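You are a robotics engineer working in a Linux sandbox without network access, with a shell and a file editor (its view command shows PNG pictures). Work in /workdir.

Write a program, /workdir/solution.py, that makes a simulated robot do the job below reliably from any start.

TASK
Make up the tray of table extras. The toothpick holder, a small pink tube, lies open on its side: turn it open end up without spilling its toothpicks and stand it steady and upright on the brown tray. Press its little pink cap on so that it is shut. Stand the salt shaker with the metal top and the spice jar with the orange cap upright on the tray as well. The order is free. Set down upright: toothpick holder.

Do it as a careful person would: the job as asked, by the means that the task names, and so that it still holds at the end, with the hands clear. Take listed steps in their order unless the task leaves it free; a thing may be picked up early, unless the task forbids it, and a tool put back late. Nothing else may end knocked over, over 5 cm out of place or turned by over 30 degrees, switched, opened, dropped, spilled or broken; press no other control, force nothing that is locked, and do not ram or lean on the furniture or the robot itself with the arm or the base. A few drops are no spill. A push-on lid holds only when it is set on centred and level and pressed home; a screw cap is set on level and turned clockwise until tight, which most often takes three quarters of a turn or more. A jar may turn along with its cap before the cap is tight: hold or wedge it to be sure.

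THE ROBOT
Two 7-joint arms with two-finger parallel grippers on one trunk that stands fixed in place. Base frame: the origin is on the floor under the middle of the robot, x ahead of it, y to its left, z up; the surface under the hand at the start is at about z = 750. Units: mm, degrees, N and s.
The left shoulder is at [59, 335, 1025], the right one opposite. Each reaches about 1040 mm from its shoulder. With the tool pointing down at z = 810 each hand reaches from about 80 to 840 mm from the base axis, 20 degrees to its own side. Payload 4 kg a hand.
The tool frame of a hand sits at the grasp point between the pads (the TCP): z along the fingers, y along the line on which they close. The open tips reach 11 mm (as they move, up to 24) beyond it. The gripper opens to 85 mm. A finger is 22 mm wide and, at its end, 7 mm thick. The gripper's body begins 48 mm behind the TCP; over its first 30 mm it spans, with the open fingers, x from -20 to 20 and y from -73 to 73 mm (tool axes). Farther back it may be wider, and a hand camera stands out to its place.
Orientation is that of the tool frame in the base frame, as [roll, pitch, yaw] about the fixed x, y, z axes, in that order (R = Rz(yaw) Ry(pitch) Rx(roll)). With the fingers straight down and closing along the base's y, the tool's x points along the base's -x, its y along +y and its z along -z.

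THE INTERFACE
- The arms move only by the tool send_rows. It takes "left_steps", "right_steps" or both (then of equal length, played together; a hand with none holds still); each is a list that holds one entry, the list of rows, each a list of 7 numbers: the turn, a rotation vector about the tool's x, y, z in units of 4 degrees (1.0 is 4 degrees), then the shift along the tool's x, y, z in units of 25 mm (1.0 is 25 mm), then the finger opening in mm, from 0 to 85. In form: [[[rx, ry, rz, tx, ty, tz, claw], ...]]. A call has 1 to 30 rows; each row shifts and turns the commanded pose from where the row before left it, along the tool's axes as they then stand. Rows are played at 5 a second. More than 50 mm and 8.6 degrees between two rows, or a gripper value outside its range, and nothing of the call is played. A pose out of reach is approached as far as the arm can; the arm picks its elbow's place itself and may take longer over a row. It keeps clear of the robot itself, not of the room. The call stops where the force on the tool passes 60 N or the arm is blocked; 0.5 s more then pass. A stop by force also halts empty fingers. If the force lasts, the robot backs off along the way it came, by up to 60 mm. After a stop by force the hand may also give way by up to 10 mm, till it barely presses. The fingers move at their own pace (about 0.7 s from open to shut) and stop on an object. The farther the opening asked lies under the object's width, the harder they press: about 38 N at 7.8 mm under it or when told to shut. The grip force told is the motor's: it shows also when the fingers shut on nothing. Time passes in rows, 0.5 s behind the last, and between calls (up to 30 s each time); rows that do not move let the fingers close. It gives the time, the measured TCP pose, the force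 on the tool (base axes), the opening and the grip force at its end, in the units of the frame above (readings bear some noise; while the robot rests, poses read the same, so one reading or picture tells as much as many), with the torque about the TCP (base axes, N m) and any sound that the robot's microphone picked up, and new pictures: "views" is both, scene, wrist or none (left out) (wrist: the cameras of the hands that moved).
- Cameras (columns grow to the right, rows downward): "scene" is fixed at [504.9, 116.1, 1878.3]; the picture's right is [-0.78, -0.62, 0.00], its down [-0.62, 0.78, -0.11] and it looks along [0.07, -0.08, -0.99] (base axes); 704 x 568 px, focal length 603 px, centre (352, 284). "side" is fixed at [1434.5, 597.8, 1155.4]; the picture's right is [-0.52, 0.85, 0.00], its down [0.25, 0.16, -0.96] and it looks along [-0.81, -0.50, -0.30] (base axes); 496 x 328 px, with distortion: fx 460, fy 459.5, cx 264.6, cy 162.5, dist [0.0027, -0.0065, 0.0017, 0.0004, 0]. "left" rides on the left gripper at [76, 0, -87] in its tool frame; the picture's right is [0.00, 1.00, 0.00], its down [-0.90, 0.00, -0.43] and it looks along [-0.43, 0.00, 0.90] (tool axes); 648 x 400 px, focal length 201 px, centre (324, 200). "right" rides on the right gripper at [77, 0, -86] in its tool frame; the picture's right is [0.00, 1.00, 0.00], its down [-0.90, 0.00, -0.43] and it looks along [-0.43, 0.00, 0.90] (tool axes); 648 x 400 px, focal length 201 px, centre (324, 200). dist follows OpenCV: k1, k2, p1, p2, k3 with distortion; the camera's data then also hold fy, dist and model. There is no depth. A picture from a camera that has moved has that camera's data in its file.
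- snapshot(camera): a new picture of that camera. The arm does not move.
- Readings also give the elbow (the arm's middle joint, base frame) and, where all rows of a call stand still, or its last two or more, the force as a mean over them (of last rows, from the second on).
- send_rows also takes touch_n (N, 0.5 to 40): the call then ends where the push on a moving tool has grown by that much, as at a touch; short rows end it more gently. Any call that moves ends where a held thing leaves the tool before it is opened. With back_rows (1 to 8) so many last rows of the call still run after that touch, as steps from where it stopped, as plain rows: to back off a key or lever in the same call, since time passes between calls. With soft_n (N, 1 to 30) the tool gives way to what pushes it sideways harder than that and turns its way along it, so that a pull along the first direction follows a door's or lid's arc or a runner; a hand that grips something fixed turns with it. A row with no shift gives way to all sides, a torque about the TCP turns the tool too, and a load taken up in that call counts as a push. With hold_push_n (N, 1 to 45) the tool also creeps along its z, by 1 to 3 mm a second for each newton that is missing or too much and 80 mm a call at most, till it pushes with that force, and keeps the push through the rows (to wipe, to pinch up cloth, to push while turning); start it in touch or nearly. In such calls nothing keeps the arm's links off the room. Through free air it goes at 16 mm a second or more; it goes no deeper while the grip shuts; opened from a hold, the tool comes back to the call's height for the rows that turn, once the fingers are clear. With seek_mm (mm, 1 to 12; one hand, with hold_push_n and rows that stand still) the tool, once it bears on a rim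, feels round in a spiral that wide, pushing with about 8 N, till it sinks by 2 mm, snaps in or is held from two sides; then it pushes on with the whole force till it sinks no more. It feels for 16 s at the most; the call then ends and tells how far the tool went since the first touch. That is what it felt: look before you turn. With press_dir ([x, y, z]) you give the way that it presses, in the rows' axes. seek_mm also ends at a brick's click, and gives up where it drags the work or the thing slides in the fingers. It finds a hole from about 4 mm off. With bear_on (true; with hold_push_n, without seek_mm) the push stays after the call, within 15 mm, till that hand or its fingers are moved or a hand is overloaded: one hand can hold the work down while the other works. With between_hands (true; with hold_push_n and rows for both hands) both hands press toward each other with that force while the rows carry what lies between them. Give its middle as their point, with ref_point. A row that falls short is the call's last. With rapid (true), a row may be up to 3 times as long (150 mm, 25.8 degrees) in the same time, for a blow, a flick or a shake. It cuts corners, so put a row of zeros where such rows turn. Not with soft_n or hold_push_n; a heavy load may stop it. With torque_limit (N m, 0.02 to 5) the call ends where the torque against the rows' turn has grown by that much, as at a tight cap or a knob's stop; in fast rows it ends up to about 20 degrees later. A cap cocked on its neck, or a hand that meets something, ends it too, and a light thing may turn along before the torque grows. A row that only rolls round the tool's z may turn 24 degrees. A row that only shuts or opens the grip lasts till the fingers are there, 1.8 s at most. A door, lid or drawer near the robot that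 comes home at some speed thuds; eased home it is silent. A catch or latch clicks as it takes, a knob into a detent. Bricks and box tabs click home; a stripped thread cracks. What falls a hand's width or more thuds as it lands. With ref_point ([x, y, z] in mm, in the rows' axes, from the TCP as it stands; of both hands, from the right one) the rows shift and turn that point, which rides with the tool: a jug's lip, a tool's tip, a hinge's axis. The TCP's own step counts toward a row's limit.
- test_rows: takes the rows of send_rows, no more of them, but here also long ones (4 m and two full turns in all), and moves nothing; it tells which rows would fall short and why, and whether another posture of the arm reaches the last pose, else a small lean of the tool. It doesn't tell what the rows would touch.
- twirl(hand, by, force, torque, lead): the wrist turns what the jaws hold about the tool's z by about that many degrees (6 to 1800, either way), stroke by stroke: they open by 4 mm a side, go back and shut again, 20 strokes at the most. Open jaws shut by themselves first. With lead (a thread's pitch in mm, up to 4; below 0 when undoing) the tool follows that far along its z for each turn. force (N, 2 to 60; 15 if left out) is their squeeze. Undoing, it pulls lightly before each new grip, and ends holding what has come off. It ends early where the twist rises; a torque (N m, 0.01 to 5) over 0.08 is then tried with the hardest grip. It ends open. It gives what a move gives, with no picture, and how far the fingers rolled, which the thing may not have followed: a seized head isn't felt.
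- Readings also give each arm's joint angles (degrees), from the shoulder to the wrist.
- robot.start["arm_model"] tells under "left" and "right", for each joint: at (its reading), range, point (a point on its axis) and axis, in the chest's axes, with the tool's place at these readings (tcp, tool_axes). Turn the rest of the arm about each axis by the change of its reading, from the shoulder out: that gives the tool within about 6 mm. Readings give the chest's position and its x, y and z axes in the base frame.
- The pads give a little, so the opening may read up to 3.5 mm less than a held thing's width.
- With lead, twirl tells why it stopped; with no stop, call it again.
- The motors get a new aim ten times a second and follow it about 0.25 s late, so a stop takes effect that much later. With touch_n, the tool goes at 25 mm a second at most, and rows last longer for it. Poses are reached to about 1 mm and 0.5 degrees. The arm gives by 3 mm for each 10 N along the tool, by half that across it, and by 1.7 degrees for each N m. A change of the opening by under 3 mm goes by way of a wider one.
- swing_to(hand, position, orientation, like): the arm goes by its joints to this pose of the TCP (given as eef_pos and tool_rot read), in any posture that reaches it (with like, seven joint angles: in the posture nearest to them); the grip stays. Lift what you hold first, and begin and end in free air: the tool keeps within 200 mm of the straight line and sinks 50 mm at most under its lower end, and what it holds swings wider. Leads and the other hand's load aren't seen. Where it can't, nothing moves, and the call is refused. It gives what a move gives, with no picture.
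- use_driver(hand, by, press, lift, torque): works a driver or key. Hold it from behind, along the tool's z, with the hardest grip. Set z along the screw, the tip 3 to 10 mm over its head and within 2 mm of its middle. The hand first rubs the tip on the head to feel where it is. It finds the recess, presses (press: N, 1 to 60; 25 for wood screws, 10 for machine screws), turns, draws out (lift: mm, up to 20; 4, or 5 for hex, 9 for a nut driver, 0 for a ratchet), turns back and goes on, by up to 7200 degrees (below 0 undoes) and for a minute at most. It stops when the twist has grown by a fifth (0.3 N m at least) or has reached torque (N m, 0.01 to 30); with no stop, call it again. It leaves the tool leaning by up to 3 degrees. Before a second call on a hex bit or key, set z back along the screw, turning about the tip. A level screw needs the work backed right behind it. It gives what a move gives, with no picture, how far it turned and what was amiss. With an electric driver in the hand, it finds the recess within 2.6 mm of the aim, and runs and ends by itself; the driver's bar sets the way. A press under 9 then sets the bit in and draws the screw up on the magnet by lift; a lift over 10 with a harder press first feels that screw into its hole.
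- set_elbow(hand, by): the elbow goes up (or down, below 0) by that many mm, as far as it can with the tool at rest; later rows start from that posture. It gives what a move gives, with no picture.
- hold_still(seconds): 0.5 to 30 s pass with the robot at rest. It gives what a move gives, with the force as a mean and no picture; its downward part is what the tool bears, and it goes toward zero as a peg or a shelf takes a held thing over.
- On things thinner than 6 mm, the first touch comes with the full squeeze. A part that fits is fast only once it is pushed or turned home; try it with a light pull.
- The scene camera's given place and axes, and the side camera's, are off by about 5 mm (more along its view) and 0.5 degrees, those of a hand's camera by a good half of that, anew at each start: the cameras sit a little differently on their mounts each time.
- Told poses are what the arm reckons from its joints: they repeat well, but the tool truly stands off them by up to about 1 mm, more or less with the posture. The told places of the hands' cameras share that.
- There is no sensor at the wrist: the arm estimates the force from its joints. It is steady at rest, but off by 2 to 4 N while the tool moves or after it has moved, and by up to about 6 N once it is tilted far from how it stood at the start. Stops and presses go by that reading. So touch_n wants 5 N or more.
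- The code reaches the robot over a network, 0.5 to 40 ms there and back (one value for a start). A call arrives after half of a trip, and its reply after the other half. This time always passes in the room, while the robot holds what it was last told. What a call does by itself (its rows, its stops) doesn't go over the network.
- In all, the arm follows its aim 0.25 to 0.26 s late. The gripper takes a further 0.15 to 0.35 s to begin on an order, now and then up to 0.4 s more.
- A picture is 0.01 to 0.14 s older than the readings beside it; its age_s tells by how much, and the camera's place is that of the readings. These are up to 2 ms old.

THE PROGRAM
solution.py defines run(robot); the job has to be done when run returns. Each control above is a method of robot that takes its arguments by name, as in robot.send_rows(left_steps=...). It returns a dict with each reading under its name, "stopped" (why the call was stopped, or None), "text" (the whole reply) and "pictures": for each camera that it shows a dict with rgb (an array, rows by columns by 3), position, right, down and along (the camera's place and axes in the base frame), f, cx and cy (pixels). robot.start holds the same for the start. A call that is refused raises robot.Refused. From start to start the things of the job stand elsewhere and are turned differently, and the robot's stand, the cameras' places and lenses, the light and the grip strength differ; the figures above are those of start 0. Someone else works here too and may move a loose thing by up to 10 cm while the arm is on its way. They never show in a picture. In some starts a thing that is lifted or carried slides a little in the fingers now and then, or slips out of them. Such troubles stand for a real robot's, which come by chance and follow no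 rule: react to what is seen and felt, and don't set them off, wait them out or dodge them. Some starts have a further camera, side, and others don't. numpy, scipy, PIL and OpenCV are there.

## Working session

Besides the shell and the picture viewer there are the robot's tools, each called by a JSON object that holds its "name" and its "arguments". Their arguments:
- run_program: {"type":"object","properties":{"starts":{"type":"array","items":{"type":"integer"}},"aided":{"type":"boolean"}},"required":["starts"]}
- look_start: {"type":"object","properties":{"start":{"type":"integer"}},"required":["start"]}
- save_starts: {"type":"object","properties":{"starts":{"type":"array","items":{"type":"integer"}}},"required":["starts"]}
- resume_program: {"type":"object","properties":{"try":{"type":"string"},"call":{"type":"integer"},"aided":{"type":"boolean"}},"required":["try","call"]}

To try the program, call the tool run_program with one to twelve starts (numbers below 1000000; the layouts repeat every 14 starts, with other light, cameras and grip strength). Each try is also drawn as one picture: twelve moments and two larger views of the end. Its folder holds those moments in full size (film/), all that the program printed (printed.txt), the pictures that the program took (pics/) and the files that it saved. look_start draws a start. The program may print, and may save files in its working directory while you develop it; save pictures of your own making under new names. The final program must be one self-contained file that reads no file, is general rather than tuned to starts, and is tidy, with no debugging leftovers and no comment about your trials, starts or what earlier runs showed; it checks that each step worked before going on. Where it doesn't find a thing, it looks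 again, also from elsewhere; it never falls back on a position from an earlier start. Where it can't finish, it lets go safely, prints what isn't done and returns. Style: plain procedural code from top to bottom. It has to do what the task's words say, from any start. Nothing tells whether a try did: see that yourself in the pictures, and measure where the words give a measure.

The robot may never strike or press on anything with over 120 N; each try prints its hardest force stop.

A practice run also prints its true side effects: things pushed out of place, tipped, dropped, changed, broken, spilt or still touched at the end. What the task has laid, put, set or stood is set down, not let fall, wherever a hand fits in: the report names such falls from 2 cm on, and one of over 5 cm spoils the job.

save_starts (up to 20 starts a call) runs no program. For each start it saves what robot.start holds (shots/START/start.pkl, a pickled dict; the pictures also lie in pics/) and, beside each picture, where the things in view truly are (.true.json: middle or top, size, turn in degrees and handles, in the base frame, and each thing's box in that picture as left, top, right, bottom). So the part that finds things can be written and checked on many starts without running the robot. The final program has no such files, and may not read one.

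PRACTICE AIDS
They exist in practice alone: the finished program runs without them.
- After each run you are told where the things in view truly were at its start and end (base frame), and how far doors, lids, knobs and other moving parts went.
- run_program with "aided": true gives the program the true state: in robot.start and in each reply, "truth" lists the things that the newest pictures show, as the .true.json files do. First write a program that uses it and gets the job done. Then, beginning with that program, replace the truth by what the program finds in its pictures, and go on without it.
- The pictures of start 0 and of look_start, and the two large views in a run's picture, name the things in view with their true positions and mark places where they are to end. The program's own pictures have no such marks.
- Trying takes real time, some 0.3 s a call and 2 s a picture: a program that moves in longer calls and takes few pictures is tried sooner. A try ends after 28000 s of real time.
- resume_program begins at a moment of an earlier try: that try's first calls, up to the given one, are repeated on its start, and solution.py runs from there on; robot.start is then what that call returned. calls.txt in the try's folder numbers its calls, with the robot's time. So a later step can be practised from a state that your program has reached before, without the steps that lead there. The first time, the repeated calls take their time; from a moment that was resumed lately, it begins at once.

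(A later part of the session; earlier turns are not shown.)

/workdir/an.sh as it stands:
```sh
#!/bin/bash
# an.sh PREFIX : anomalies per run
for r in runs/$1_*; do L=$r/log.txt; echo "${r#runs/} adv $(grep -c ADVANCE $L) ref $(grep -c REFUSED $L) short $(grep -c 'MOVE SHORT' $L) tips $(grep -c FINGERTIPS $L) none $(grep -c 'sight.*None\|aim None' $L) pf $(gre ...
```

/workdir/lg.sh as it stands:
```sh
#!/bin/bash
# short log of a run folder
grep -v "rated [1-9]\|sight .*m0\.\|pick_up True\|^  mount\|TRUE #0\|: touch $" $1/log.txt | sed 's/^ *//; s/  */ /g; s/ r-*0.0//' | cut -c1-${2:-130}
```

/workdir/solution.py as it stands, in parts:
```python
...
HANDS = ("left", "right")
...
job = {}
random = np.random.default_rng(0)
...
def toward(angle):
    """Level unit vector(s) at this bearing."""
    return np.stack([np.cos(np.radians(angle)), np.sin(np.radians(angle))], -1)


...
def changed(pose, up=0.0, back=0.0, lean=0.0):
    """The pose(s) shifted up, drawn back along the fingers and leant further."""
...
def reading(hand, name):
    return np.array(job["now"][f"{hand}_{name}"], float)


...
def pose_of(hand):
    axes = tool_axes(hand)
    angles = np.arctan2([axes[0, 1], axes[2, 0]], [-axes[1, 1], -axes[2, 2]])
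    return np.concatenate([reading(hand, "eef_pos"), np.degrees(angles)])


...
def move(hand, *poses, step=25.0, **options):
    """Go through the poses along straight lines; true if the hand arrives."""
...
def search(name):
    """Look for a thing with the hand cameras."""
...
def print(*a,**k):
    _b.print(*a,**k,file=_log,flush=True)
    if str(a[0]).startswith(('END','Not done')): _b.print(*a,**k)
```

{"name": "run_program", "arguments": {"starts": [112,113,114,115,116,117,118,119,120,121,122,123], "aided": true}}

```text
start 112: the program ran to its end; ended at 530 s after 277 calls; force stops 0; side effects: none; picture: runs/030_start112/film.png
truly, at the start (base frame, mm): toothpick holder middle [479.0, -161.0, 764.0], turned -45.0 degrees; canteen tray middle [606.0, 224.0, 761.0], turned 90.0 degrees; salt shaker middle [888.0, -100.0, 794.0], turned -84.0 degrees; spice jar middle [1013.0, 260.0, 800.0], turned 6.0 degrees; curry plate middle [496.0, -317.0, 764.0], turned -50.0 degrees; jug lid middle [682.0, -402.0, 970.0], turned 28.0 degrees; holder cap middle [660.0, -140.0, 755.0], turned -90.0 degrees; water jug middle [660.0, -414.0, 859.0], turned 28.0 degrees; tumbler middle [730.0, 495.0, 796.0], turned -90.0 degrees
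truly, at the end (base frame, mm): toothpick holder middle [528.0, 173.0, 785.0], turned -95.0 degrees; canteen tray middle [606.0, 224.0, 761.0], turned 90.0 degrees; salt shaker middle [694.0, 360.0, 798.0], turned -6.0 degrees; spice jar middle [703.0, 251.0, 804.0], turned 45.0 degrees
END #277 t530 cpu 56 True misses 0

start 113: the program ran to its end; ended at 483 s after 242 calls; force stops 0; side effects: none; picture: runs/030_start113/film.png
truly, at the start (base frame, mm): toothpick holder middle [429.0, -161.0, 764.0], turned -45.0 degrees; canteen tray middle [539.0, 73.0, 761.0], turned 5.0 degrees; salt shaker middle [930.0, 147.0, 794.0], turned 25.0 degrees; spice jar middle [941.0, -89.0, 800.0], turned -154.0 degrees; jug lid middle [632.0, -402.0, 970.0], turned 28.0 degrees; water jug middle [610.0, -414.0, 859.0], turned 28.0 degrees; curry plate middle [446.0, -317.0, 764.0], turned -50.0 degrees; holder cap middle [610.0, -140.0, 755.0], turned -90.0 degrees; jug lid middle [701.0, -570.0, 997.0], turned 2.0 degrees; tumbler middle [680.0, 495.0, 796.0], turned -90.0 degrees; yoghurt plate middle [446.0, -505.0, 764.0], turned -15.0 degrees; chicken scrap middle [780.0, -232.0, 765.0], turned -117.0 degrees; chicken bone middle [795.0, -239.0, 766.0], turned -142.0 degrees; chicken scrap middle [801.0, -259.0, 767.0], turned -70.0 degrees; flatbread piece middle [815.0, -242.0, 758.0]; chicken scrap middle [822.0, -245.0, 765.0], turned -105.0 degrees
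truly, at the end (base frame, mm): toothpick holder middle [599.0, 19.0, 785.0], turned -60.0 degrees; canteen tray middle [539.0, 73.0, 761.0], turned 5.0 degrees; salt shaker middle [673.0, 172.0, 798.0], turned 18.0 degrees; spice jar middle [410.0, 140.0, 804.0], turned 148.0 degrees; yoghurt plate middle [446.0, -505.0, 764.0], turned -15.0 degrees
END #242 t483 cpu 52 True misses 2

start 114: the program ran to its end; ended at 354 s after 187 calls; force stops 0; side effects: none; picture: runs/030_start114/film.png
truly, at the start (base frame, mm): toothpick holder middle [429.0, -161.0, 764.0], turned -45.0 degrees; canteen tray middle [505.0, 202.0, 761.0], turned 82.0 degrees; salt shaker middle [781.0, 38.0, 794.0], turned 65.0 degrees; spice jar middle [940.0, 239.0, 800.0], turned -173.0 degrees; jug lid middle [632.0, -402.0, 970.0], turned 28.0 degrees; holder cap middle [610.0, -140.0, 755.0], turned -90.0 degrees; curry plate middle [446.0, -317.0, 764.0], turned -50.0 degrees; water jug middle [610.0, -414.0, 859.0], turned 28.0 degrees; chicken scrap middle [780.0, -232.0, 765.0], turned -117.0 degrees; chicken bone middle [795.0, -239.0, 766.0], turned -142.0 degrees; chicken scrap middle [801.0, -259.0, 767.0], turned -70.0 degrees; yoghurt plate middle [446.0, -505.0, 764.0], turned -15.0 degrees; flatbread piece middle [815.0, -242.0, 758.0]; chicken scrap middle [822.0, -245.0, 765.0], turned -105.0 degrees; bread plate middle [825.0, -255.0, 764.0], turned -80.0 degrees; jug lid middle [701.0, -570.0, 997.0], turned 2.0 degrees
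truly, at the end (base frame, mm): toothpick holder middle [485.0, 92.0, 785.0], turned -119.0 degrees; canteen tray middle [505.0, 202.0, 761.0], turned 82.0 degrees; salt shaker middle [587.0, 335.0, 798.0], turned 45.0 degrees; spice jar middle [458.0, 313.0, 804.0], turned -113.0 degrees; yoghurt plate middle [446.0, -505.0, 764.0], turned -15.0 degrees
END #187 t354 cpu 40 True misses 0

start 115: the program ran to its end; ended at 370 s after 185 calls; force stops 0; side effects: none; picture: runs/030_start115/film.png
truly, at the start (base frame, mm): toothpick holder middle [379.0, -161.0, 764.0], turned -45.0 degrees; canteen tray middle [520.0, 170.0, 761.0], turned -90.0 degrees; salt shaker middle [890.0, 122.0, 794.0], turned -30.0 degrees; spice jar middle [815.0, 247.0, 800.0], turned 166.0 degrees; jug lid middle [582.0, -402.0, 970.0], turned 28.0 degrees; holder cap middle [560.0, -140.0, 755.0], turned -90.0 degrees; curry plate middle [396.0, -317.0, 764.0], turned -50.0 degrees; water jug middle [560.0, -414.0, 859.0], turned 28.0 degrees; lid middle [815.0, 247.0, 844.0], turned 166.0 degrees; tumbler middle [630.0, 495.0, 796.0], turned -90.0 degrees; chicken scrap middle [730.0, -232.0, 765.0], turned -117.0 degrees; chicken bone middle [745.0, -239.0, 766.0], turned -142.0 degrees; mug middle [765.0, 475.0, 797.0], turned 110.0 degrees
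truly, at the end (base frame, mm): toothpick holder middle [508.0, 59.0, 785.0], turned -125.0 degrees; canteen tray middle [520.0, 170.0, 761.0], turned -90.0 degrees; salt shaker middle [430.0, 229.0, 798.0], turned 17.0 degrees; spice jar middle [590.0, 304.0, 804.0], turned -171.0 degrees; yoghurt plate middle [396.0, -505.0, 764.0], turned -15.0 degrees; jug lid middle [582.0, -402.0, 970.0], turned 28.0 degrees
END #185 t370 cpu 44 True misses 0

start 116: the program ran to its end; ended at 369 s after 193 calls; force stops 0; side effects: none; picture: runs/030_start116/film.png
truly, at the start (base frame, mm): toothpick holder middle [429.0, -111.0, 764.0], turned -45.0 degrees; canteen tray middle [561.0, 242.0, 761.0], turned 86.0 degrees; salt shaker middle [683.0, -51.0, 794.0], turned 166.0 degrees; spice jar middle [891.0, 43.0, 800.0], turned -180.0 degrees; jug lid middle [632.0, -352.0, 970.0], turned 28.0 degrees; water jug middle [610.0, -364.0, 859.0], turned 28.0 degrees; curry plate middle [446.0, -267.0, 764.0], turned -50.0 degrees; holder cap middle [610.0, -90.0, 755.0], turned -90.0 degrees; chicken scrap middle [780.0, -182.0, 765.0], turned -117.0 degrees; chicken bone middle [795.0, -189.0, 766.0], turned -142.0 degrees; chicken scrap middle [801.0, -209.0, 767.0], turned -70.0 degrees; yoghurt plate middle [446.0, -455.0, 764.0], turned -15.0 degrees; flatbread piece middle [815.0, -192.0, 758.0]; chicken scrap middle [822.0, -195.0, 765.0], turned -105.0 degrees; bread plate middle [825.0, -205.0, 764.0], turned -80.0 degrees; jug lid middle [701.0, -520.0, 997.0], turned 2.0 degrees
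truly, at the end (base frame, mm): toothpick holder middle [509.0, 191.0, 785.0], turned -87.0 degrees; canteen tray middle [561.0, 242.0, 761.0], turned 86.0 degrees; salt shaker middle [656.0, 378.0, 798.0], turned 170.0 degrees; spice jar middle [634.0, 280.0, 804.0], turned -157.0 degrees
END #193 t369 cpu 43 True misses 0

start 117: the program ran to its end; ended at 338 s after 175 calls; force stops 0; side effects: none; picture: runs/030_start117/film.png
truly, at the start (base frame, mm): toothpick holder middle [429.0, -211.0, 764.0], turned -45.0 degrees; canteen tray middle [570.0, 120.0, 761.0], turned -90.0 degrees; salt shaker middle [663.0, -133.0, 794.0], turned -175.0 degrees; spice jar middle [890.0, 190.0, 800.0], turned 168.0 degrees; jug lid middle [632.0, -452.0, 970.0], turned 28.0 degrees; curry plate middle [446.0, -367.0, 764.0], turned -50.0 degrees; holder cap middle [610.0, -190.0, 755.0], turned -90.0 degrees; water jug middle [610.0, -464.0, 859.0], turned 28.0 degrees; tumbler middle [680.0, 445.0, 796.0], turned -90.0 degrees; chicken scrap middle [780.0, -282.0, 765.0], turned -117.0 degrees; chicken bone middle [795.0, -289.0, 766.0], turned -142.0 degrees; yoghurt plate middle [446.0, -555.0, 764.0], turned -15.0 degrees; chicken scrap middle [801.0, -309.0, 767.0], turned -70.0 degrees; lid middle [890.0, 190.0, 844.0], turned 168.0 degrees; mug middle [815.0, 425.0, 797.0], turned 110.0 degrees; flatbread piece middle [815.0, -292.0, 758.0]
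truly, at the end (base frame, mm): toothpick holder middle [568.0, -13.0, 785.0], turned -136.0 degrees; canteen tray middle [570.0, 120.0, 761.0], turned -90.0 degrees; salt shaker middle [554.0, 264.0, 798.0], turned -157.0 degrees; spice jar middle [657.0, 192.0, 804.0], turned -131.0 degrees; yoghurt plate middle [446.0, -555.0, 764.0], turned -15.0 degrees
END #175 t338 cpu 39 True misses 0

start 118: the program ran to its end; ended at 364 s after 185 calls; force stops 0; side effects: none; picture: runs/030_start118/film.png
truly, at the start (base frame, mm): toothpick holder middle [379.0, -161.0, 764.0], turned -45.0 degrees; canteen tray middle [460.0, 189.0, 761.0], turned -177.0 degrees; salt shaker middle [797.0, 11.0, 794.0], turned -166.0 degrees; spice jar middle [850.0, 229.0, 800.0], turned 72.0 degrees; jug lid middle [582.0, -402.0, 970.0], turned 28.0 degrees; holder cap middle [560.0, -140.0, 755.0], turned -90.0 degrees; curry plate middle [396.0, -317.0, 764.0], turned -50.0 degrees; water jug middle [560.0, -414.0, 859.0], turned 28.0 degrees; chicken scrap middle [730.0, -232.0, 765.0], turned -117.0 degrees; chicken bone middle [745.0, -239.0, 766.0], turned -142.0 degrees; chicken scrap middle [751.0, -259.0, 767.0], turned -70.0 degrees
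truly, at the end (base frame, mm): toothpick holder middle [464.0, 126.0, 785.0], turned 124.0 degrees; canteen tray middle [460.0, 189.0, 761.0], turned -177.0 degrees; salt shaker middle [551.0, 279.0, 798.0], turned -138.0 degrees; spice jar middle [603.0, 161.0, 804.0], turned 110.0 degrees; yoghurt plate middle [396.0, -505.0, 764.0], turned -15.0 degrees; jug lid middle [582.0, -402.0, 970.0], turned 28.0 degrees
END #185 t364 cpu 43 True misses 0

start 119: the program ran to its end; ended at 391 s after 219 calls; force stops 0; side effects: none; picture: runs/030_start119/film.png
truly, at the start (base frame, mm): toothpick holder middle [821.0, 111.0, 764.0], turned 135.0 degrees; canteen tray middle [704.0, -191.0, 761.0], turned 6.0 degrees; salt shaker middle [214.0, 102.0, 794.0], turned -143.0 degrees; spice jar middle [327.0, -37.0, 800.0], turned 64.0 degrees; jug lid middle [549.0, 520.0, 997.0], turned -178.0 degrees; water jug middle [571.0, 521.0, 869.0], turned -178.0 degrees; tub lid middle [275.0, 600.0, 754.0], turned 98.0 degrees; lid middle [327.0, -37.0, 844.0], turned 64.0 degrees; bread bowl middle [430.0, 865.0, 773.0], turned 90.0 degrees; chicken piece middle [344.0, 416.0, 776.0], turned 152.0 degrees; food tub middle [351.0, 395.0, 788.0], turned 128.0 degrees; potato piece middle [373.0, 397.0, 777.0], turned 52.0 degrees; jug lid middle [618.0, 352.0, 970.0], turned -152.0 degrees; mug middle [435.0, -525.0, 797.0], turned -70.0 degrees; underplate middle [348.0, 391.0, 764.0], turned 110.0 degrees; tumbler middle [265.0, -400.0, 796.0], turned 90.0 degrees
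truly, at the end (base frame, mm): toothpick holder middle [629.0, -127.0, 785.0], turned 113.0 degrees; canteen tray middle [704.0, -191.0, 761.0], turned 6.0 degrees; salt shaker middle [803.0, -187.0, 798.0], turned 154.0 degrees; spice jar middle [794.0, -278.0, 804.0], turned -9.0 degrees; jug lid middle [549.0, 520.0, 997.0], turned -178.0 degrees; small bowl middle [288.0, -515.0, 781.0], turned 90.0 degrees; tub lid middle [275.0, 600.0, 754.0], turned 98.0 degrees; tumbler middle [265.0, -400.0, 796.0], turned 90.0 degrees; mug middle [435.0, -525.0, 797.0], turned -70.0 degrees; chicken piece middle [344.0, 416.0, 776.0], turned 152.0 degrees; food tub middle [351.0, 395.0, 788.0], turned 128.0 degrees; chicken piece middle [342.0, 378.0, 777.0], turned 130.0 degrees; potato piece middle [373.0, 397.0, 777.0], turned 52.0 degrees; underplate middle [348.0, 391.0, 764.0], turned 110.0 degrees
END #219 t391 cpu 44 True misses 2

start 120: the program ran to its end; ended at 411 s after 209 calls; force stops 0; side effects: none; picture: runs/030_start120/film.png
truly, at the start (base frame, mm): toothpick holder middle [429.0, -161.0, 764.0], turned -45.0 degrees; canteen tray middle [548.0, 138.0, 761.0], turned -99.0 degrees; salt shaker middle [860.0, -83.0, 794.0], turned -143.0 degrees; spice jar middle [972.0, -82.0, 800.0], turned 146.0 degrees; jug lid middle [632.0, -402.0, 970.0], turned 28.0 degrees; curry plate middle [446.0, -317.0, 764.0], turned -50.0 degrees; holder cap middle [610.0, -140.0, 755.0], turned -90.0 degrees; water jug middle [610.0, -414.0, 859.0], turned 28.0 degrees; chicken scrap middle [780.0, -232.0, 765.0], turned -117.0 degrees; chicken bone middle [795.0, -239.0, 766.0], turned -142.0 degrees; chicken scrap middle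 [801.0, -259.0, 767.0], turned -70.0 degrees; yoghurt plate middle [446.0, -505.0, 764.0], turned -15.0 degrees; flatbread piece middle [815.0, -242.0, 758.0]; chicken scrap middle [822.0, -245.0, 765.0], turned -105.0 degrees; bread plate middle [825.0, -255.0, 764.0], turned -80.0 degrees; jug lid middle [701.0, -570.0, 997.0], turned 2.0 degrees
truly, at the end (base frame, mm): toothpick holder middle [515.0, 33.0, 785.0], turned -111.0 degrees; canteen tray middle [548.0, 138.0, 761.0], turned -99.0 degrees; salt shaker middle [523.0, 297.0, 798.0], turned 146.0 degrees; spice jar middle [631.0, 248.0, 804.0], turned -125.0 degrees; yoghurt plate middle [446.0, -505.0, 764.0], turned -15.0 degrees
END #209 t411 cpu 50 True misses 0

start 121: the program ran to its end; ended at 392 s after 200 calls; force stops 0; side effects: none; picture: runs/030_start121/film.png
truly, at the start (base frame, mm): toothpick holder middle [379.0, -111.0, 764.0], turned -45.0 degrees; canteen tray middle [440.0, 182.0, 761.0], turned 101.0 degrees; salt shaker middle [680.0, 131.0, 794.0], turned -17.0 degrees; spice jar middle [957.0, 62.0, 800.0], turned 29.0 degrees; jug lid middle [582.0, -352.0, 970.0], turned 28.0 degrees; holder cap middle [560.0, -90.0, 755.0], turned -90.0 degrees; water jug middle [560.0, -364.0, 859.0], turned 28.0 degrees; curry plate middle [396.0, -267.0, 764.0], turned -50.0 degrees; chicken scrap middle [730.0, -182.0, 765.0], turned -117.0 degrees; chicken bone middle [745.0, -189.0, 766.0], turned -142.0 degrees; chicken scrap middle [751.0, -209.0, 767.0], turned -70.0 degrees; flatbread piece middle [765.0, -192.0, 758.0]; chicken scrap middle [772.0, -195.0, 765.0], turned -105.0 degrees; bread plate middle [775.0, -205.0, 764.0], turned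 -80.0 degrees; serving spoon middle [817.0, -207.0, 780.0], turned -125.0 degrees; jug lid middle [651.0, -520.0, 997.0], turned 2.0 degrees
truly, at the end (base frame, mm): toothpick holder middle [468.0, 94.0, 785.0], turned -127.0 degrees; canteen tray middle [440.0, 182.0, 761.0], turned 101.0 degrees; salt shaker middle [349.0, 300.0, 798.0], turned 44.0 degrees; spice jar middle [485.0, 344.0, 804.0], turned 10.0 degrees; yoghurt plate middle [396.0, -455.0, 764.0], turned -15.0 degrees; paper scrap middle [425.0, -697.0, 751.0], its own corners [[428.0, -664.0, 750.0], [392.0, -705.0, 750.0], [423.0, -731.0, 750.0], [458.0, -689.0, 750.0]], 100% lying open
END #200 t392 cpu 41 True misses 0

start 122: the program ran to its end; ended at 385 s after 199 calls; force stops 0; side effects: none; picture: runs/030_start122/film.png
truly, at the start (base frame, mm): toothpick holder middle [479.0, -161.0, 764.0], turned -45.0 degrees; canteen tray middle [543.0, 204.0, 761.0], turned -85.0 degrees; salt shaker middle [969.0, -44.0, 794.0], turned -71.0 degrees; spice jar middle [987.0, 81.0, 800.0], turned -62.0 degrees; curry plate middle [496.0, -317.0, 764.0], turned -50.0 degrees; jug lid middle [682.0, -402.0, 970.0], turned 28.0 degrees; water jug middle [660.0, -414.0, 859.0], turned 28.0 degrees; holder cap middle [660.0, -140.0, 755.0], turned -90.0 degrees; yoghurt plate middle [496.0, -505.0, 764.0], turned -15.0 degrees; chicken scrap middle [830.0, -232.0, 765.0], turned -117.0 degrees; chicken bone middle [845.0, -239.0, 766.0], turned -142.0 degrees; chicken scrap middle [851.0, -259.0, 767.0], turned -70.0 degrees; tumbler middle [730.0, 495.0, 796.0], turned -90.0 degrees; jug lid middle [751.0, -570.0, 997.0], turned 2.0 degrees; flatbread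 piece middle [865.0, -242.0, 758.0]; water jug middle [729.0, -571.0, 869.0], turned 2.0 degrees
truly, at the end (base frame, mm): toothpick holder middle [508.0, 91.0, 785.0], turned -123.0 degrees; canteen tray middle [543.0, 204.0, 761.0], turned -85.0 degrees; salt shaker middle [491.0, 316.0, 798.0], turned -28.0 degrees; spice jar middle [625.0, 325.0, 804.0], turned 27.0 degrees
END #199 t385 cpu 38 True misses 0

start 123: the program ran to its end; ended at 333 s after 178 calls; force stops 0; side effects: none; picture: runs/030_start123/film.png
truly, at the start (base frame, mm): toothpick holder middle [429.0, -211.0, 764.0], turned -45.0 degrees; canteen tray middle [626.0, 93.0, 761.0], turned 8.0 degrees; salt shaker middle [722.0, -139.0, 794.0], turned 142.0 degrees; spice jar middle [904.0, 240.0, 800.0], turned -92.0 degrees; jug lid middle [632.0, -452.0, 970.0], turned 28.0 degrees; curry plate middle [446.0, -367.0, 764.0], turned -50.0 degrees; holder cap middle [610.0, -190.0, 755.0], turned -90.0 degrees; water jug middle [610.0, -464.0, 859.0], turned 28.0 degrees; chicken scrap middle [780.0, -282.0, 765.0], turned -117.0 degrees; chicken bone middle [795.0, -289.0, 766.0], turned -142.0 degrees; yoghurt plate middle [446.0, -555.0, 764.0], turned -15.0 degrees; chicken scrap middle [801.0, -309.0, 767.0], turned -70.0 degrees; tumbler middle [680.0, 445.0, 796.0], turned -90.0 degrees; flatbread piece middle [815.0, -292.0, 758.0]; chicken scrap middle [822.0, -295.0, 765.0], turned -105.0 degrees; bread plate middle [825.0, -305.0, 764.0], turned -80.0 degrees
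truly, at the end (base frame, mm): toothpick holder middle [500.0, 68.0, 785.0], turned -119.0 degrees; canteen tray middle [626.0, 93.0, 761.0], turned 8.0 degrees; salt shaker middle [762.0, 181.0, 798.0], turned 159.0 degrees; spice jar middle [751.0, 47.0, 804.0], turned -160.0 degrees; yoghurt plate middle [446.0, -555.0, 764.0], turned -15.0 degrees
END #178 t333 cpu 40 True misses 0
```

```bash
cd /workdir; ./an.sh 030; ./lg.sh runs/030_start112 120 | head -90
```

```text
030_start112 adv 10 short 4.50 1.21 0.99 
030_start113 adv 7 none 1.36 1.20 1.02 
030_start114 adv 5.79 1.23 0.99 
030_start115 adv 5 tips 1.51 1.21 0.99 
030_start116 adv 5.71 1.24 0.98 
030_start117 adv 5.41 1.19 0.99 
030_start118 adv 5.68 1.20 1.03 
030_start119 adv 6 shade 1.20 0.93 
030_start120 adv 6.47 1.23 0.99 
030_start121 adv 5 ref 1.53 1.19 1.01 
030_start122 adv 5.57 1.16 0.95 
030_start123 adv 5.52 1.16 0.99 
tray [605. 220.] h90 m0.94
#9 t24 ADVANCE salt [ 886. -102.5] h0 m0.13
INHAND #17 salt [ 0.3 -0. 0.6] tilt 0 w 38.5 at [890. -99. 794.]
#38 t74 sight salt [695.9 362.1] h0 m-0.02
#43 t86 ADVANCE spice [1013.5 257.3] h40 m0.31
INHAND #51 spice [-14. -0.2 2.7] tilt 1 w 41.6 at [1013. 261. 800.]
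INHAND #52 spice [-50.3 3.7 20.5] tilt 5 w 39.2 at [1017. 258. 801.]
#53 t108 MOVE SHORT [1016.7 261.7 855.3 18.4 66.8] want [1015.5 262.2 848. 18.4 66.1] q [ 14.4 79.9 6.4 32.6 75.5 26.8 -
TRUE #55 t112 spice 1017 254 800 0 y -6.0
#60 t121 ADVANCE spice [1017.2 250.9] h40 m0.50
INHAND #68 spice [-13.1 -0.2 6.1] tilt 0 w 41.6 at [1017. 255. 800.]
TRUE #69 t141 spice 1020 256 800 1 y -3.0
INHAND #70 spice [-48.2 -0.5 27.6] tilt 0 w 38.7 at [1020. 257. 800.]
#70 t143 MOVE SHORT [1018.9 256.1 855.5 12.3 61.5] want [1018.1 254.9 848. 12.1 61. ] q [ 5.5 79.5 -22.7 32.1 89.1 29.2 
#77 t155 ADVANCE spice [1020.2 252.3] h47 m0.50
INHAND #85 spice [-13.8 -0.6 4. ] tilt 0 w 41.6 at [1019. 256. 800.]
TRUE #86 t175 spice 1026 257 800 0 y 0.0
INHAND #87 spice [-49.6 -0.7 26.1] tilt 0 w 38.7 at [1026. 258. 800.]
#87 t177 MOVE SHORT [1023.8 256.9 856. 14.9 64.7] want [1022.1 256.8 848. 14.9 64.4] q [ 12.7 79.7 4.5 30.9 68.7 23.5 -8
TRUE #89 t180 spice 1025 259 800 0 y 0.0
#95 t190 ADVANCE spice [1025.7 255.7] h-5 m0.49
INHAND #102 spice [-12.5 0.2 6.7] tilt 1 w 42.9 at [1025. 260. 800.]
TRUE #103 t210 spice 1035 260 802 7 y -9.0
INHAND #104 spice [-35.9 -0.5 33. ] tilt 5 w 38.7 at [1034. 260. 801.]
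TRUE #106 t214 spice 1030 259 800 0 y -6.0
#111 t223 ADVANCE spice [1028.9 253.8] h84 m0.72
INHAND #119 spice [-14.7 0.3 3.8] tilt 1 w 42.0 at [1030. 260. 800.]
TRUE #120 t242 spice 1034 256 802 3 y -21.0
INHAND #121 spice [-47.7 2.7 23.3] tilt 4 w 38.7 at [1035. 257. 801.]
#121 t244 MOVE SHORT [1033.9 259.8 854.1 3. 65. ] want [1033. 260.3 848. 2.7 64.5] q [ 2.6 79.1 -17.1 35.4 97.4 15. -85.
TRUE #123 t247 spice 1034 254 800 0 y -21.0
#128 t257 ADVANCE spice [1032.3 249.4] h44 m0.58
INHAND #136 spice [-13.1 0.1 6.2] tilt 1 w 42.9 at [1034. 256. 800.]
#156 t306 ADVANCE holder [ 476.2 -162.4] LYING h45 m0.31
mouth_shade h44 0.50
mouth_shade h225 1.21
INHAND #178 holder [-0.8 0.1 15.8] tilt 90 w 29.3 at [ 479. -160. 765.]
TRUE #192 t378 holder 527 171 768 90 y -16.0
#198 t389 ADVANCE holder [526.7 170.8] LYING h74 m0.39
INHAND #207 holder [-2.8 0.2 18.4] tilt 90 w 28.8 at [526. 172. 768.]
#225 t436 ADVANCE cap [ 658.5 -142.1] h0 m0.18
INHAND #233 cap [-0.1 -0.1 21.2] tilt 3 w 29.3 at [ 661. -140. 756.]
cap in hand -0.7
cap in hand -0.3
cap in hand 0.1
#249 t467 aim [527.8 171.9 811.1 85.1 0. ] holder [527.8 171.2] h-5 m0.22
#252 t476 send_rows r [528.3 172.5 841. ] F [-0.6, 0.7, 1.2] w 28.8 stopped in row 26 (right hand): touch ['heard: snap'
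TRUE #252 t476 holder 528 173 785 1 y -95.0
INHAND #252 cap [ 0.4 -0.3 22. ] tilt 1 w 28.8 at [528. 173. 819.]
#258 t487 INSPECT
mouth_shade h-4 0.99
END #277 t530 cpu 56 True misses 0
```

```bash
cd /workdir; ./lg.sh runs/030_start113 120 | head -70
```

```text
tray [540. 70.] h4 m0.93
#9 t24 ADVANCE salt [931. 143.5] h0 m0.06
INHAND #17 salt [-2.8 0.1 -2. ] tilt 0 w 38.8 at [930. 148. 794.]
INHAND #19 salt [-5.5 1.3 -2.4] tilt 1 w 37.6 at [896. 151. 826.]
#34 t72 ADVANCE spice [939.5 -91.6] h44 m0.61
INHAND #42 spice [-14.5 0.8 1.5] tilt 0 w 42.3 at [941. -89. 800.]
INHAND #46 spice [-46.3 -3.6 17.8] tilt 5 w 39.3 at [894. -54. 801.]
TRUE #49 t103 spice 897 -52 800 0 y -133.0
#54 t114 ADVANCE spice [897.2 -56.6] h-3 m0.61
INHAND #62 spice [-11.9 0.8 7.4] tilt 0 w 41.1 at [897. -52. 800.]
#87 t170 ADVANCE holder [ 427.3 -163.9] LYING h44 m0.32
mouth_shade h45 0.36
mouth_shade h225 1.20
INHAND #108 holder [-1.7 0.5 17.2] tilt 90 w 29.2 at [ 430. -162. 765.]
#125 t251 ADVANCE holder [599.2 20.3] LYING h123 m0.31
INHAND #133 holder [-3.6 -0.5 14.9] tilt 90 w 28.7 at [596. 20. 769.]
#150 t294 ADVANCE cap [ 609.4 -142.7] h-1 m0.19
INHAND #158 cap [-1.2 -0.8 22.6] tilt 0 w 28.7 at [ 610. -140. 755.]
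cap in hand -2.3
cap in hand -1.3
cap in hand -1.7
#168 t322 aim [597.8 22.1 811.1 121.3 0. ] holder [599. 20.2] h211 m0.26
cap in hand -1.5
cap in hand -1.3
#177 t338 aim [597.1 22.4 811.1 121. 0. ] holder [598.3 20.4] h211 m0.26
cap in hand -0.1
cap in hand -0.3
#185 t353 aim None holder [598.3 20.4] h211 m0.26
#193 t372 ADVANCE cap [627.5 -33.3] h32 m0.25
INHAND #202 cap [ 1.7 -0.3 20.6] tilt 1 w 28.7 at [628. -30. 760.]
cap in hand -0.1
cap in hand -0.1
cap in hand -0.1
#210 t403 aim [599.3 20.4 811.1 120.2 0. ] holder [599.3 20.3] h210 m0.26
#213 t413 send_rows l [600.5 18.1 839.6] F [-0.8, -0.3, 2.8] w 28.7 stopped in row 24 (left hand): touch ['heard: snap']
#220 t428 INSPECT
mouth_shade h209 1.02
END #242 t483 cpu 52 True misses 2
```

```bash
cd /workdir; sed -n 1,60p runs/030_start112/log.txt | cut -c1-220 | sed -n 22,60p; sed -n 48,56p runs/030_start112/calls.txt | cut -c1-400
```

```text
      INHAND #52 spice [-50.3   3.7  20.5] tilt 5 w 39.2 at [1017.  258.  801.]
  #53 t108 MOVE SHORT [1016.7  261.7  855.3   18.4   66.8] want [1015.5  262.2  848.    18.4   66.1] q [ 14.4  79.9   6.4  32.6  75.5  26.8 -93.9]
   #54 t110 send_rows l [1016.1  261.2  855.2] F [0.3, -1.4, 0.5] w 39.2 stopped in row 6 (left hand): touch 
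      TRUE #55 t112 spice 1017 254 800 0 y -6.0
#60 t121 ADVANCE spice [1017.2  250.9] h40 m0.50 r-0.0
  rated 180 ok 1.3s cost 22.9 l q[-1, 55, -37, 45, 80, 43, -61] pick [1017, 251, 814, 12, 61] put [700, 203, 818, 28, 61] lift 34
  #64 t132 sight spice [1018.  255.] h-2 m0.57 r-0.0
  #66 t135 sight spice [1018.1  254.9] h50 m0.65 r-0.0
      INHAND #68 spice [-13.1  -0.2   6.1] tilt 0 w 41.6 at [1017.  255.  800.]
  #68 t140 pick_up True [1018.   255.   814.4   12.    61.1] w 41.6
      TRUE #69 t141 spice 1020 256 800 1 y -3.0
      INHAND #70 spice [-48.2  -0.5  27.6] tilt 0 w 38.7 at [1020.  257.  800.]
  #70 t143 MOVE SHORT [1018.9  256.1  855.5   12.3   61.5] want [1018.1  254.9  848.    12.1   61. ] q [  5.5  79.5 -22.7  32.1  89.1  29.2 -77.8]
   #71 t145 send_rows l [1018.7  254.6  855.7] F [-0.2, -1.4, -1.1] w 38.7 stopped in row 7 (left hand): touch 
#77 t155 ADVANCE spice [1020.2  252.3] h47 m0.50 r-0.0
  rated 188 ok 1.3s cost 24.4 l q[9, 53, -10, 46, 63, 33, -64] pick [1020, 252, 814, 15, 64] put [520, 306, 818, 78, 64] lift 34
  #81 t166 sight spice [1019.4  256.5] h48 m0.65 r-0.0
  #83 t170 sight spice [1022.1  256.8] h3 m0.66 r-0.0
      INHAND #85 spice [-13.8  -0.6   4. ] tilt 0 w 41.6 at [1019.  256.  800.]
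  #85 t174 pick_up True [1021.4  256.   814.2   15.1   64.4] w 41.6
      TRUE #86 t175 spice 1026 257 800 0 y 0.0
      INHAND #87 spice [-49.6  -0.7  26.1] tilt 0 w 38.7 at [1026.  258.  800.]
  #87 t177 MOVE SHORT [1023.8  256.9  856.    14.9   64.7] want [1022.1  256.8  848.    14.9   64.4] q [ 12.7  79.7   4.5  30.9  68.7  23.5 -83.6]
   #88 t179 send_rows l [1023.1  256.5  856.1] F [-1.5, -0.5, -0.2] w 38.7 stopped in row 8 (left hand): touch 
      TRUE #89 t180 spice 1025 259 800 0 y 0.0
#95 t190 ADVANCE spice [1025.7  255.7] h-5 m0.49 r-0.0
  rated 198 ok 1.2s cost 25.8 l q[3, 50, -10, 46, 31, 33, -28] pick [1026, 256, 814, 4, 56] put [693, 252, 818, 62, 56] lift 34
  #98 t201 sight spice [1024.6  259.5] h45 m0.47 r-0.0
  #100 t204 sight spice [1026.2  259.8] h1 m0.42 r-0.0
      INHAND #102 spice [-12.5   0.2   6.7] tilt 1 w 42.9 at [1025.  260.  800.]
  #102 t208 pick_up True [1026.4  260.3  814.1    4.2   55.9] w 42.9
      TRUE #103 t210 spice 1035 260 802 7 y -9.0
      INHAND #104 spice [-35.9  -0.5  33. ] tilt 5 w 38.7 at [1034.  260.  801.]
   #105 t213 send_rows l [1027.6  258.6  849.3] F [-1.1, 0.9, 2.0] w 38.7 stopped in row 8 (left hand): touch 
      TRUE #106 t214 spice 1030 259 800 0 y -6.0
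#111 t223 ADVANCE spice [1028.9  253.8] h84 m0.72 r0.0
  rated 186 ok 1.2s cost 26.5 l q[-5, 58, -40, 45, 79, 32, -53] pick [1029, 254, 814, 3, 64] put [650, 281, 818, 45, 64] lift 34
  #115 t234 sight spice [1031.2  260.3] h1 m0.71 r-0.0
  #117 t237 sight spice [1033.   260.3] h1 m0.71 r-0.0
48 101.8 s send_rows
49 101.8 s snapshot
50 104.6 s send_rows
51 105.9 s send_rows
52 106.9 s send_rows
53 108.5 s hold_still
54 110.2 s send_rows
55 111.7 s send_rows
56 113.0 s send_rows
```

```bash
cd /workdir; sed -n 12,22p runs/030_start112/log.txt | cut -c1-200; cp solution.py sol_keep.py; cat > x5.py <<'EOF'
def run(robot):
    np.set_printoptions(precision=1, suppress=True, linewidth=200)
    job.update({"robot": robot, "now": robot.start, "opening": dict.fromkeys(HANDS, 0.0), "heard": []})
    def show(tag):
        r=job["now"]; t=[t for t in r.get("truth") or [] if t["name"]=="spice jar"]
        print(tag, pose_of("left"), "F", r["left_contact_force"], "T", r["left_wrist_torque"], "w", r["left_width"], r["left_gripper_force"], reading("left","joint angles"), t and t[0]["centre"], r["stopped"])
    show("start")
    job["now"]=robot.hold_still(seconds=1); show("still")
    for i in range(5):
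        move("left", changed(pose_of("left"), up=7), views="both"); show("up")
EOF
cat src/*.py x5.py > solution.py
```

```text
      INHAND #17 salt [ 0.3 -0.   0.6] tilt 0 w 38.5 at [890. -99. 794.]
  #17 t50 pick_up True [889.5 -98.5 794.1 -45.3  54.5] w 38.5
   #35 t71 send_rows l [693.4 358.7 798.3] F [-1.1, -0.5, 0.4] w 38.5 stopped in row 24 (left hand): touch 
  #38 t74 sight salt [695.9 362.1] h0 m-0.02 r0.0
#43 t86 ADVANCE spice [1013.5  257.3] h40 m0.31 r-0.0
  rated 193 ok 1.4s cost 23.6 l q[11, 54, -8, 46, 68, 36, -72] pick [1014, 257, 814, 19, 66] put [655, 304, 818, 57, 66] lift 34
  #47 t98 sight spice [1013.9  261.5] h1 m0.68 r-0.0
  #49 t102 sight spice [1015.5  262.2] h-1 m0.83 r-0.0
      INHAND #51 spice [-14.   -0.2   2.7] tilt 1 w 41.6 at [1013.  261.  800.]
  #51 t106 pick_up True [1016.2  261.9  813.9   18.5   65.7] w 41.6
      INHAND #52 spice [-50.3   3.7  20.5] tilt 5 w 39.2 at [1017.  258.  801.]
```

{"name": "resume_program", "arguments": {"try": "030_start112", "call": 51, "aided": true}}

```text
start 112: the program ran to its end; ended at 115 s after 8 calls; force stops 0; side effects: spice is still touched; picture: runs/031_start112/film.png
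truly, at the start (base frame, mm): toothpick holder middle [479.0, -161.0, 764.0], turned -45.0 degrees; canteen tray middle [606.0, 224.0, 761.0], turned 90.0 degrees; salt shaker middle [888.0, -100.0, 794.0], turned -84.0 degrees; spice jar middle [1013.0, 260.0, 800.0], turned 6.0 degrees; curry plate middle [496.0, -317.0, 764.0], turned -50.0 degrees; jug lid middle [682.0, -402.0, 970.0], turned 28.0 degrees; holder cap middle [660.0, -140.0, 755.0], turned -90.0 degrees; water jug middle [660.0, -414.0, 859.0], turned 28.0 degrees; tumbler middle [730.0, 495.0, 796.0], turned -90.0 degrees
truly, at the end (base frame, mm): toothpick holder middle [479.0, -161.0, 764.0], turned -45.0 degrees; canteen tray middle [606.0, 224.0, 761.0], turned 90.0 degrees; salt shaker middle [694.0, 360.0, 798.0], turned -6.0 degrees; spice jar middle [1013.0, 261.0, 819.0], turned 3.0 degrees; lid middle [1013.0, 261.0, 864.0], turned 3.0 degrees; tumbler middle [1035.0, 350.0, 796.0], turned -90.0 degrees; small bowl middle [1012.0, 465.0, 781.0], turned -90.0 degrees; mug middle [865.0, 475.0, 797.0], turned 110.0 degrees; tumbler middle [730.0, 495.0, 796.0], turned -90.0 degrees
start [1016.4  261.9  813.8   18.5   65.7] F [0.6, -0.4, 0.3] T [0.15, -0.07, 0.18] w 41.6 39.5 [ 14.1  84.    6.   29.7  75.7  26.7 -94.6] [1013.0, 261.0, 800.0] None
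still [1016.4  261.8  813.8   18.5   65.7] F [0.9, 0.3, 0.4] T [0.12, -0.07, 0.1] w 41.6 38.6 [ 14.1  84.    6.1  29.7  75.7  26.7 -94.6] [1013.0, 261.0, 800.0] None
up [1016.1  260.7  820.1   18.5   66. ] F [1.2, 0.2, 0.1] T [0.03, 0.14, 0.07] w 41.6 38.6 [ 14.4  83.4   6.5  30.3  75.9  26.8 -94.9] [1013.0, 259.0, 806.0] None
up [1016.4  261.7  829.6   18.5   66.1] F [0.5, 0.6, 3.8] T [0.12, 0.2, 0.08] w 41.1 38.7 [ 14.3  82.5   6.1  30.7  75.5  26.9 -94.1] [1013.0, 261.0, 800.0] None
up [1016.4  261.8  834.2   18.5   66. ] F [0.6, -0.3, -0.3] T [0.13, 0.16, 0.06] w 41.1 38.9 [ 14.2  82.    5.9  30.9  75.2  27.  -93.4] [1013.0, 261.0, 805.0] None
up [1016.5  262.   840.9   18.5   66. ] F [-0.3, 1.0, 0.6] T [0.06, 0.06, -0.07] w 41.1 38.6 [ 14.1  81.3   5.5  31.3  74.8  27.2 -92.6] [1013.0, 261.0, 811.0] None
up [1016.5  262.1  849.    18.6   65.9] F [-0.8, -1.9, 0.0] T [0.18, -0.01, 0.18] w 41.1 38.2 [ 14.   80.5   5.2  31.7  74.4  27.3 -91.8] [1013.0, 261.0, 819.0] None
```

```bash
cd /workdir; cp sol_keep.py solution.py; cat > t30.py <<'EOF'
import glob,re,numpy as np
rows=[]
for f in sorted(glob.glob('runs/02[6-9]_*/log.txt')+glob.glob('runs/030_*/log.txt')):
    cur=None;first=None
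    for l in open(f):
        m=re.search(r'INHAND #(\d+) (\w+) \[(.*?)\] tilt (\S+) w (\S+) at \[(.*?)\]',l)
        if m:
            rel=np.array(m[3].split(),float)
            if cur is None: first=(m[2],rel,int(m[1]),np.array(m[6].split(),float))
            else:
                d=np.linalg.norm(rel-cur['rel'])
                if d>cur['slip']:
                    if cur['slip']<8: cur['when']=int(m[1])-cur['n']
                    cur['slip']=d
        m=re.search(r'pick_up True \[(.*?)\] w (\S+)',l)
        if m and first:
            p=np.array(m[1].split(),float);cur=dict(run=f.split('/')[1],name=first[0],rel=first[1],n=first[2],p=p,w=float(m[2]),slip=0,when=0);rows.append(cur)
        if 'ADVANCE' in l or 'INSPECT' in l: cur=None;first=None
for n in ('salt','spice','holder','cap'):
    R=[r for r in rows if r['name']==n];print(n,len(R),'slips',sum(r['slip']>8 for r in R))
    if n in('salt','spice'):
        for lo,hi in((0,30),(30,45),(45,55),(55,90)):
            S=[r for r in R if lo<=r['p'][4]<hi];print('   lean',lo,hi,len(S),sum(r['slip']>8 for r in S))
    for r in R:
        if r['slip']>8: print('  ',r['run'],r['p'].round(),r['rel'],r['w'],'slip %.0f after %d'%(r['slip'],r['when']))
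EOF
python t30.py
```

```text
salt 31 slips 3
   lean 0 30 16 1
   lean 30 45 7 1
   lean 45 55 8 1
   lean 55 90 0 0
   029_start108 [972. -45. 794.  16.  52.] [-1.   0.  -1.8] 38.4 slip 34 after 2
   029_start111 [843.   9. 795. -25.  30.] [ 0.9 -2.5  1.4] 40.1 slip 30 after 17
   030_start120 [862. -83. 795. -38.  44.] [-1.2  1.2 -0.1] 38.8 slip 35 after 2
spice 37 slips 11
   lean 0 30 7 1
   lean 30 45 6 1
   lean 45 55 9 2
   lean 55 90 15 7
   029_start100 [941. 237. 814.  24.  47.] [-10.5  -0.5  10. ] 41.7 slip 34 after 1
   029_start100 [948. 238. 814.  17.  41.] [-9.2 -0.4 11.2] 41.7 slip 36 after 1
   029_start101 [812. 245. 814.   2.  18.] [-1.6 -0.  14.3] 44.1 slip 35 after 3
   029_start108 [988.  83. 815. -25.  54.] [-12.    0.3   8.4] 42.4 slip 33 after 2
   029_start108 [995.  83. 814. -14.  59.] [-12.3   0.6   6.5] 42.8 slip 36 after 5
   030_start112 [1016.  262.  814.   18.   66.] [-14.   -0.2   2.7] 41.6 slip 41 after 1
   030_start112 [1018.  255.  814.   12.   61.] [-13.1  -0.2   6.1] 41.6 slip 41 after 2
   030_start112 [1021.  256.  814.   15.   64.] [-13.8  -0.6   4. ] 41.6 slip 42 after 2
   030_start112 [1026.  260.  814.    4.   56.] [-12.5   0.2   6.7] 42.9 slip 35 after 2
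   030_start112 [1033.  260.  815.    2.   65.] [-14.7   0.3   3.8] 42.0 slip 38 after 2
   030_start113 [945. -91. 814. -34.  66.] [-14.5   0.8   1.5] 42.3 slip 36 after 4
holder 43 slips 0
cap 32 slips 1
   026_start7 [ 550. -114.  781.  -51.   -0.] [-0.7 -0.6 21.3] 28.8 slip 59 after 9
```

```bash
cd /workdir; cat > t31.py <<'EOF'
import glob,re,numpy as np
for f in sorted(glob.glob('runs/0[1-3][0-9]_*/log.txt')):
    if '014_' in f: continue
    pos={};touched=set();cur=None;n=0
    for l in open(f):
        m=re.search(r'INHAND #(\d+) (\w+)',l)
        if m: touched.add(m[2])
        m=re.search(r'TRUE #(\d+) t(\d+) (\w+) (\S+) (\S+) (\S+)',l)
        if m:
            p=np.array([m[4],m[5],m[6]],float)
            if m[3] in pos and m[3] not in touched and np.linalg.norm(p-pos[m[3]])>8 and n<2: print(f,l.strip(),'from',pos[m[3]]);n+=1
            pos[m[3]]=p
EOF
python t31.py | head -30
```

```text
runs/025_start33/log.txt TRUE #44 t85 tray 575 108 761 0 y -91.0 from [571. 117. 761.]
```

```bash
cd /workdir; cat > x6.py <<'EOF'

_adv=advance;_seen=set();_rng=np.random.default_rng()
def advance(name):
    if name not in _seen and name in job["things"]:
        _seen.add(name)
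        d=_rng.uniform(50,100)*toward(_rng.uniform(0,360))
        job["things"][name]["at"]=job["things"][name]["at"]+d
        print('TAMPER',name,d)
    return _adv(name)
EOF
cat src/*.py dev.py x6.py > solution.py
```

```text
(no output)
```

{"name": "run_program", "arguments": {"starts": [124,126,131,133], "aided": true}}

```text
start 124: the program ran to its end; ended at 489 s after 231 calls; force stops 0; side effects: none; picture: runs/032_start124/film.png
truly, at the start (base frame, mm): toothpick holder middle [821.0, 111.0, 764.0], turned 135.0 degrees; canteen tray middle [691.0, -162.0, 761.0], turned 90.0 degrees; salt shaker middle [581.0, 171.0, 794.0], turned 131.0 degrees; spice jar middle [226.0, -142.0, 800.0], turned -65.0 degrees; jug lid middle [617.0, 353.0, 970.0], turned -152.0 degrees; water jug middle [640.0, 364.0, 859.0], turned -152.0 degrees; chicken scrap middle [449.0, 209.0, 767.0], turned 110.0 degrees; chicken bone middle [455.0, 189.0, 766.0], turned 38.0 degrees; chicken scrap middle [470.0, 182.0, 765.0], turned 63.0 degrees; chicken scrap middle [428.0, 195.0, 765.0], turned 75.0 degrees; bread plate middle [425.0, 205.0, 764.0], turned 100.0 degrees; serving spoon middle [383.0, 207.0, 780.0], turned 56.0 degrees; flatbread piece middle [435.0, 192.0, 758.0]; jug lid middle [549.0, 520.0, 997.0], turned -178.0 degrees; lid middle [226.0, -142.0, 844.0], turned -65.0 degrees; potato piece middle [373.0, 397.0, 777.0], turned 52.0 degrees
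truly, at the end (base frame, mm): toothpick holder middle [628.0, -93.0, 785.0], turned 113.0 degrees; canteen tray middle [691.0, -162.0, 761.0], turned 90.0 degrees; salt shaker middle [753.0, -297.0, 798.0], turned 143.0 degrees; spice jar middle [602.0, -305.0, 804.0], turned -150.0 degrees; jug lid middle [549.0, 520.0, 997.0], turned -178.0 degrees; small bowl middle [288.0, -515.0, 781.0], turned 90.0 degrees; tub lid middle [275.0, 600.0, 754.0], turned 98.0 degrees; tumbler middle [265.0, -400.0, 796.0], turned 90.0 degrees; mug middle [435.0, -525.0, 797.0], turned -70.0 degrees; chicken piece middle [343.0, 416.0, 776.0], turned 152.0 degrees; food tub middle [351.0, 395.0, 788.0], turned 129.0 degrees; chicken piece middle [342.0, 378.0, 777.0], turned 130.0 degrees; potato piece middle [373.0, 397.0, 777.0], turned 52.0 degrees; underplate middle [348.0, 391.0, 764.0], turned 110.0 degrees
END #231 t489 cpu 92 True misses 0

start 126: the program ran to its end; ended at 799 s after 357 calls; force stops 0; side effects: none; picture: runs/032_start126/film.png
truly, at the start (base frame, mm): toothpick holder middle [479.0, -161.0, 764.0], turned -45.0 degrees; canteen tray middle [606.0, 224.0, 761.0], turned 90.0 degrees; salt shaker middle [888.0, -100.0, 794.0], turned -84.0 degrees; spice jar middle [1013.0, 260.0, 800.0], turned 6.0 degrees; jug lid middle [682.0, -402.0, 970.0], turned 28.0 degrees; curry plate middle [496.0, -317.0, 764.0], turned -50.0 degrees; water jug middle [660.0, -414.0, 859.0], turned 28.0 degrees; holder cap middle [660.0, -140.0, 755.0], turned -90.0 degrees; yoghurt plate middle [496.0, -505.0, 764.0], turned -15.0 degrees; chicken scrap middle [830.0, -232.0, 765.0], turned -117.0 degrees; chicken bone middle [845.0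, -239.0, 766.0], turned -142.0 degrees; jug lid middle [751.0, -570.0, 997.0], turned 2.0 degrees; tumbler middle [730.0, 495.0, 796.0], turned -90.0 degrees; chicken scrap middle [851.0, -259.0, 767.0], turned -70.0 degrees
truly, at the end (base frame, mm): toothpick holder middle [537.0, 157.0, 785.0], turned -113.0 degrees; canteen tray middle [606.0, 224.0, 761.0], turned 90.0 degrees; salt shaker middle [691.0, 353.0, 798.0], turned -50.0 degrees; spice jar middle [691.0, 245.0, 804.0], turned 53.0 degrees
Not done: the holder cap is not pressed on.
END #357 t799 cpu 146 False misses 0

start 131: the program ran to its end; ended at 484 s after 226 calls; force stops 0; side effects: none; picture: runs/032_start131/film.png
truly, at the start (base frame, mm): toothpick holder middle [429.0, -211.0, 764.0], turned -45.0 degrees; canteen tray middle [570.0, 120.0, 761.0], turned -90.0 degrees; salt shaker middle [663.0, -133.0, 794.0], turned -175.0 degrees; spice jar middle [890.0, 190.0, 800.0], turned 168.0 degrees; jug lid middle [632.0, -452.0, 970.0], turned 28.0 degrees; curry plate middle [446.0, -367.0, 764.0], turned -50.0 degrees; holder cap middle [610.0, -190.0, 755.0], turned -90.0 degrees; water jug middle [610.0, -464.0, 859.0], turned 28.0 degrees
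truly, at the end (base frame, mm): toothpick holder middle [577.0, 23.0, 785.0], turned -55.0 degrees; canteen tray middle [570.0, 120.0, 761.0], turned -90.0 degrees; salt shaker middle [578.0, 261.0, 798.0], turned -175.0 degrees; spice jar middle [644.0, 177.0, 804.0], turned -143.0 degrees; yoghurt plate middle [446.0, -555.0, 764.0], turned -15.0 degrees
END #226 t484 cpu 77 True misses 2

start 133: the program ran to its end; ended at 543 s after 273 calls; force stops 0; side effects: none; picture: runs/032_start133/film.png
truly, at the start (base frame, mm): toothpick holder middle [821.0, 111.0, 764.0], turned 135.0 degrees; canteen tray middle [704.0, -191.0, 761.0], turned 6.0 degrees; salt shaker middle [214.0, 102.0, 794.0], turned -143.0 degrees; spice jar middle [327.0, -37.0, 800.0], turned 64.0 degrees; jug lid middle [617.0, 353.0, 970.0], turned -152.0 degrees; water jug middle [640.0, 364.0, 859.0], turned -152.0 degrees; chicken scrap middle [449.0, 209.0, 767.0], turned 110.0 degrees; chicken bone middle [455.0, 189.0, 766.0], turned 38.0 degrees; chicken scrap middle [470.0, 182.0, 765.0], turned 63.0 degrees; chicken scrap middle [428.0, 195.0, 765.0], turned 75.0 degrees; bread plate middle [425.0, 205.0, 764.0], turned 100.0 degrees; flatbread piece middle [435.0, 192.0, 758.0]; serving spoon middle [383.0, 207.0, 780.0], turned 56.0 degrees; jug lid middle [549.0, 520.0, 997.0], turned -178.0 degrees; potato piece middle [373.0, 397.0, 777.0], turned 52.0 degrees; food tub middle [351.0, 395.0, 788.0], turned 129.0 degrees
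truly, at the end (base frame, mm): toothpick holder middle [722.0, -234.0, 785.0], turned -81.0 degrees; canteen tray middle [704.0, -191.0, 761.0], turned 6.0 degrees; salt shaker middle [611.0, -111.0, 798.0], turned -166.0 degrees; spice jar middle [847.0, -185.0, 804.0], turned 96.0 degrees; jug lid middle [549.0, 520.0, 997.0], turned -178.0 degrees; small bowl middle [288.0, -515.0, 781.0], turned 90.0 degrees; tub lid middle [275.0, 600.0, 754.0], turned 98.0 degrees; tumbler middle [265.0, -400.0, 796.0], turned 90.0 degrees; mug middle [435.0, -525.0, 797.0], turned -70.0 degrees; chicken piece middle [343.0, 416.0, 776.0], turned 152.0 degrees; food tub middle [351.0, 395.0, 788.0], turned 129.0 degrees; chicken piece middle [342.0, 378.0, 777.0], turned 130.0 degrees; potato piece middle [373.0, 397.0, 777.0], turned 52.0 degrees; underplate middle [348.0, 391.0, 764.0], turned 110.0 degrees
END #273 t543 cpu 96 True misses 2
```

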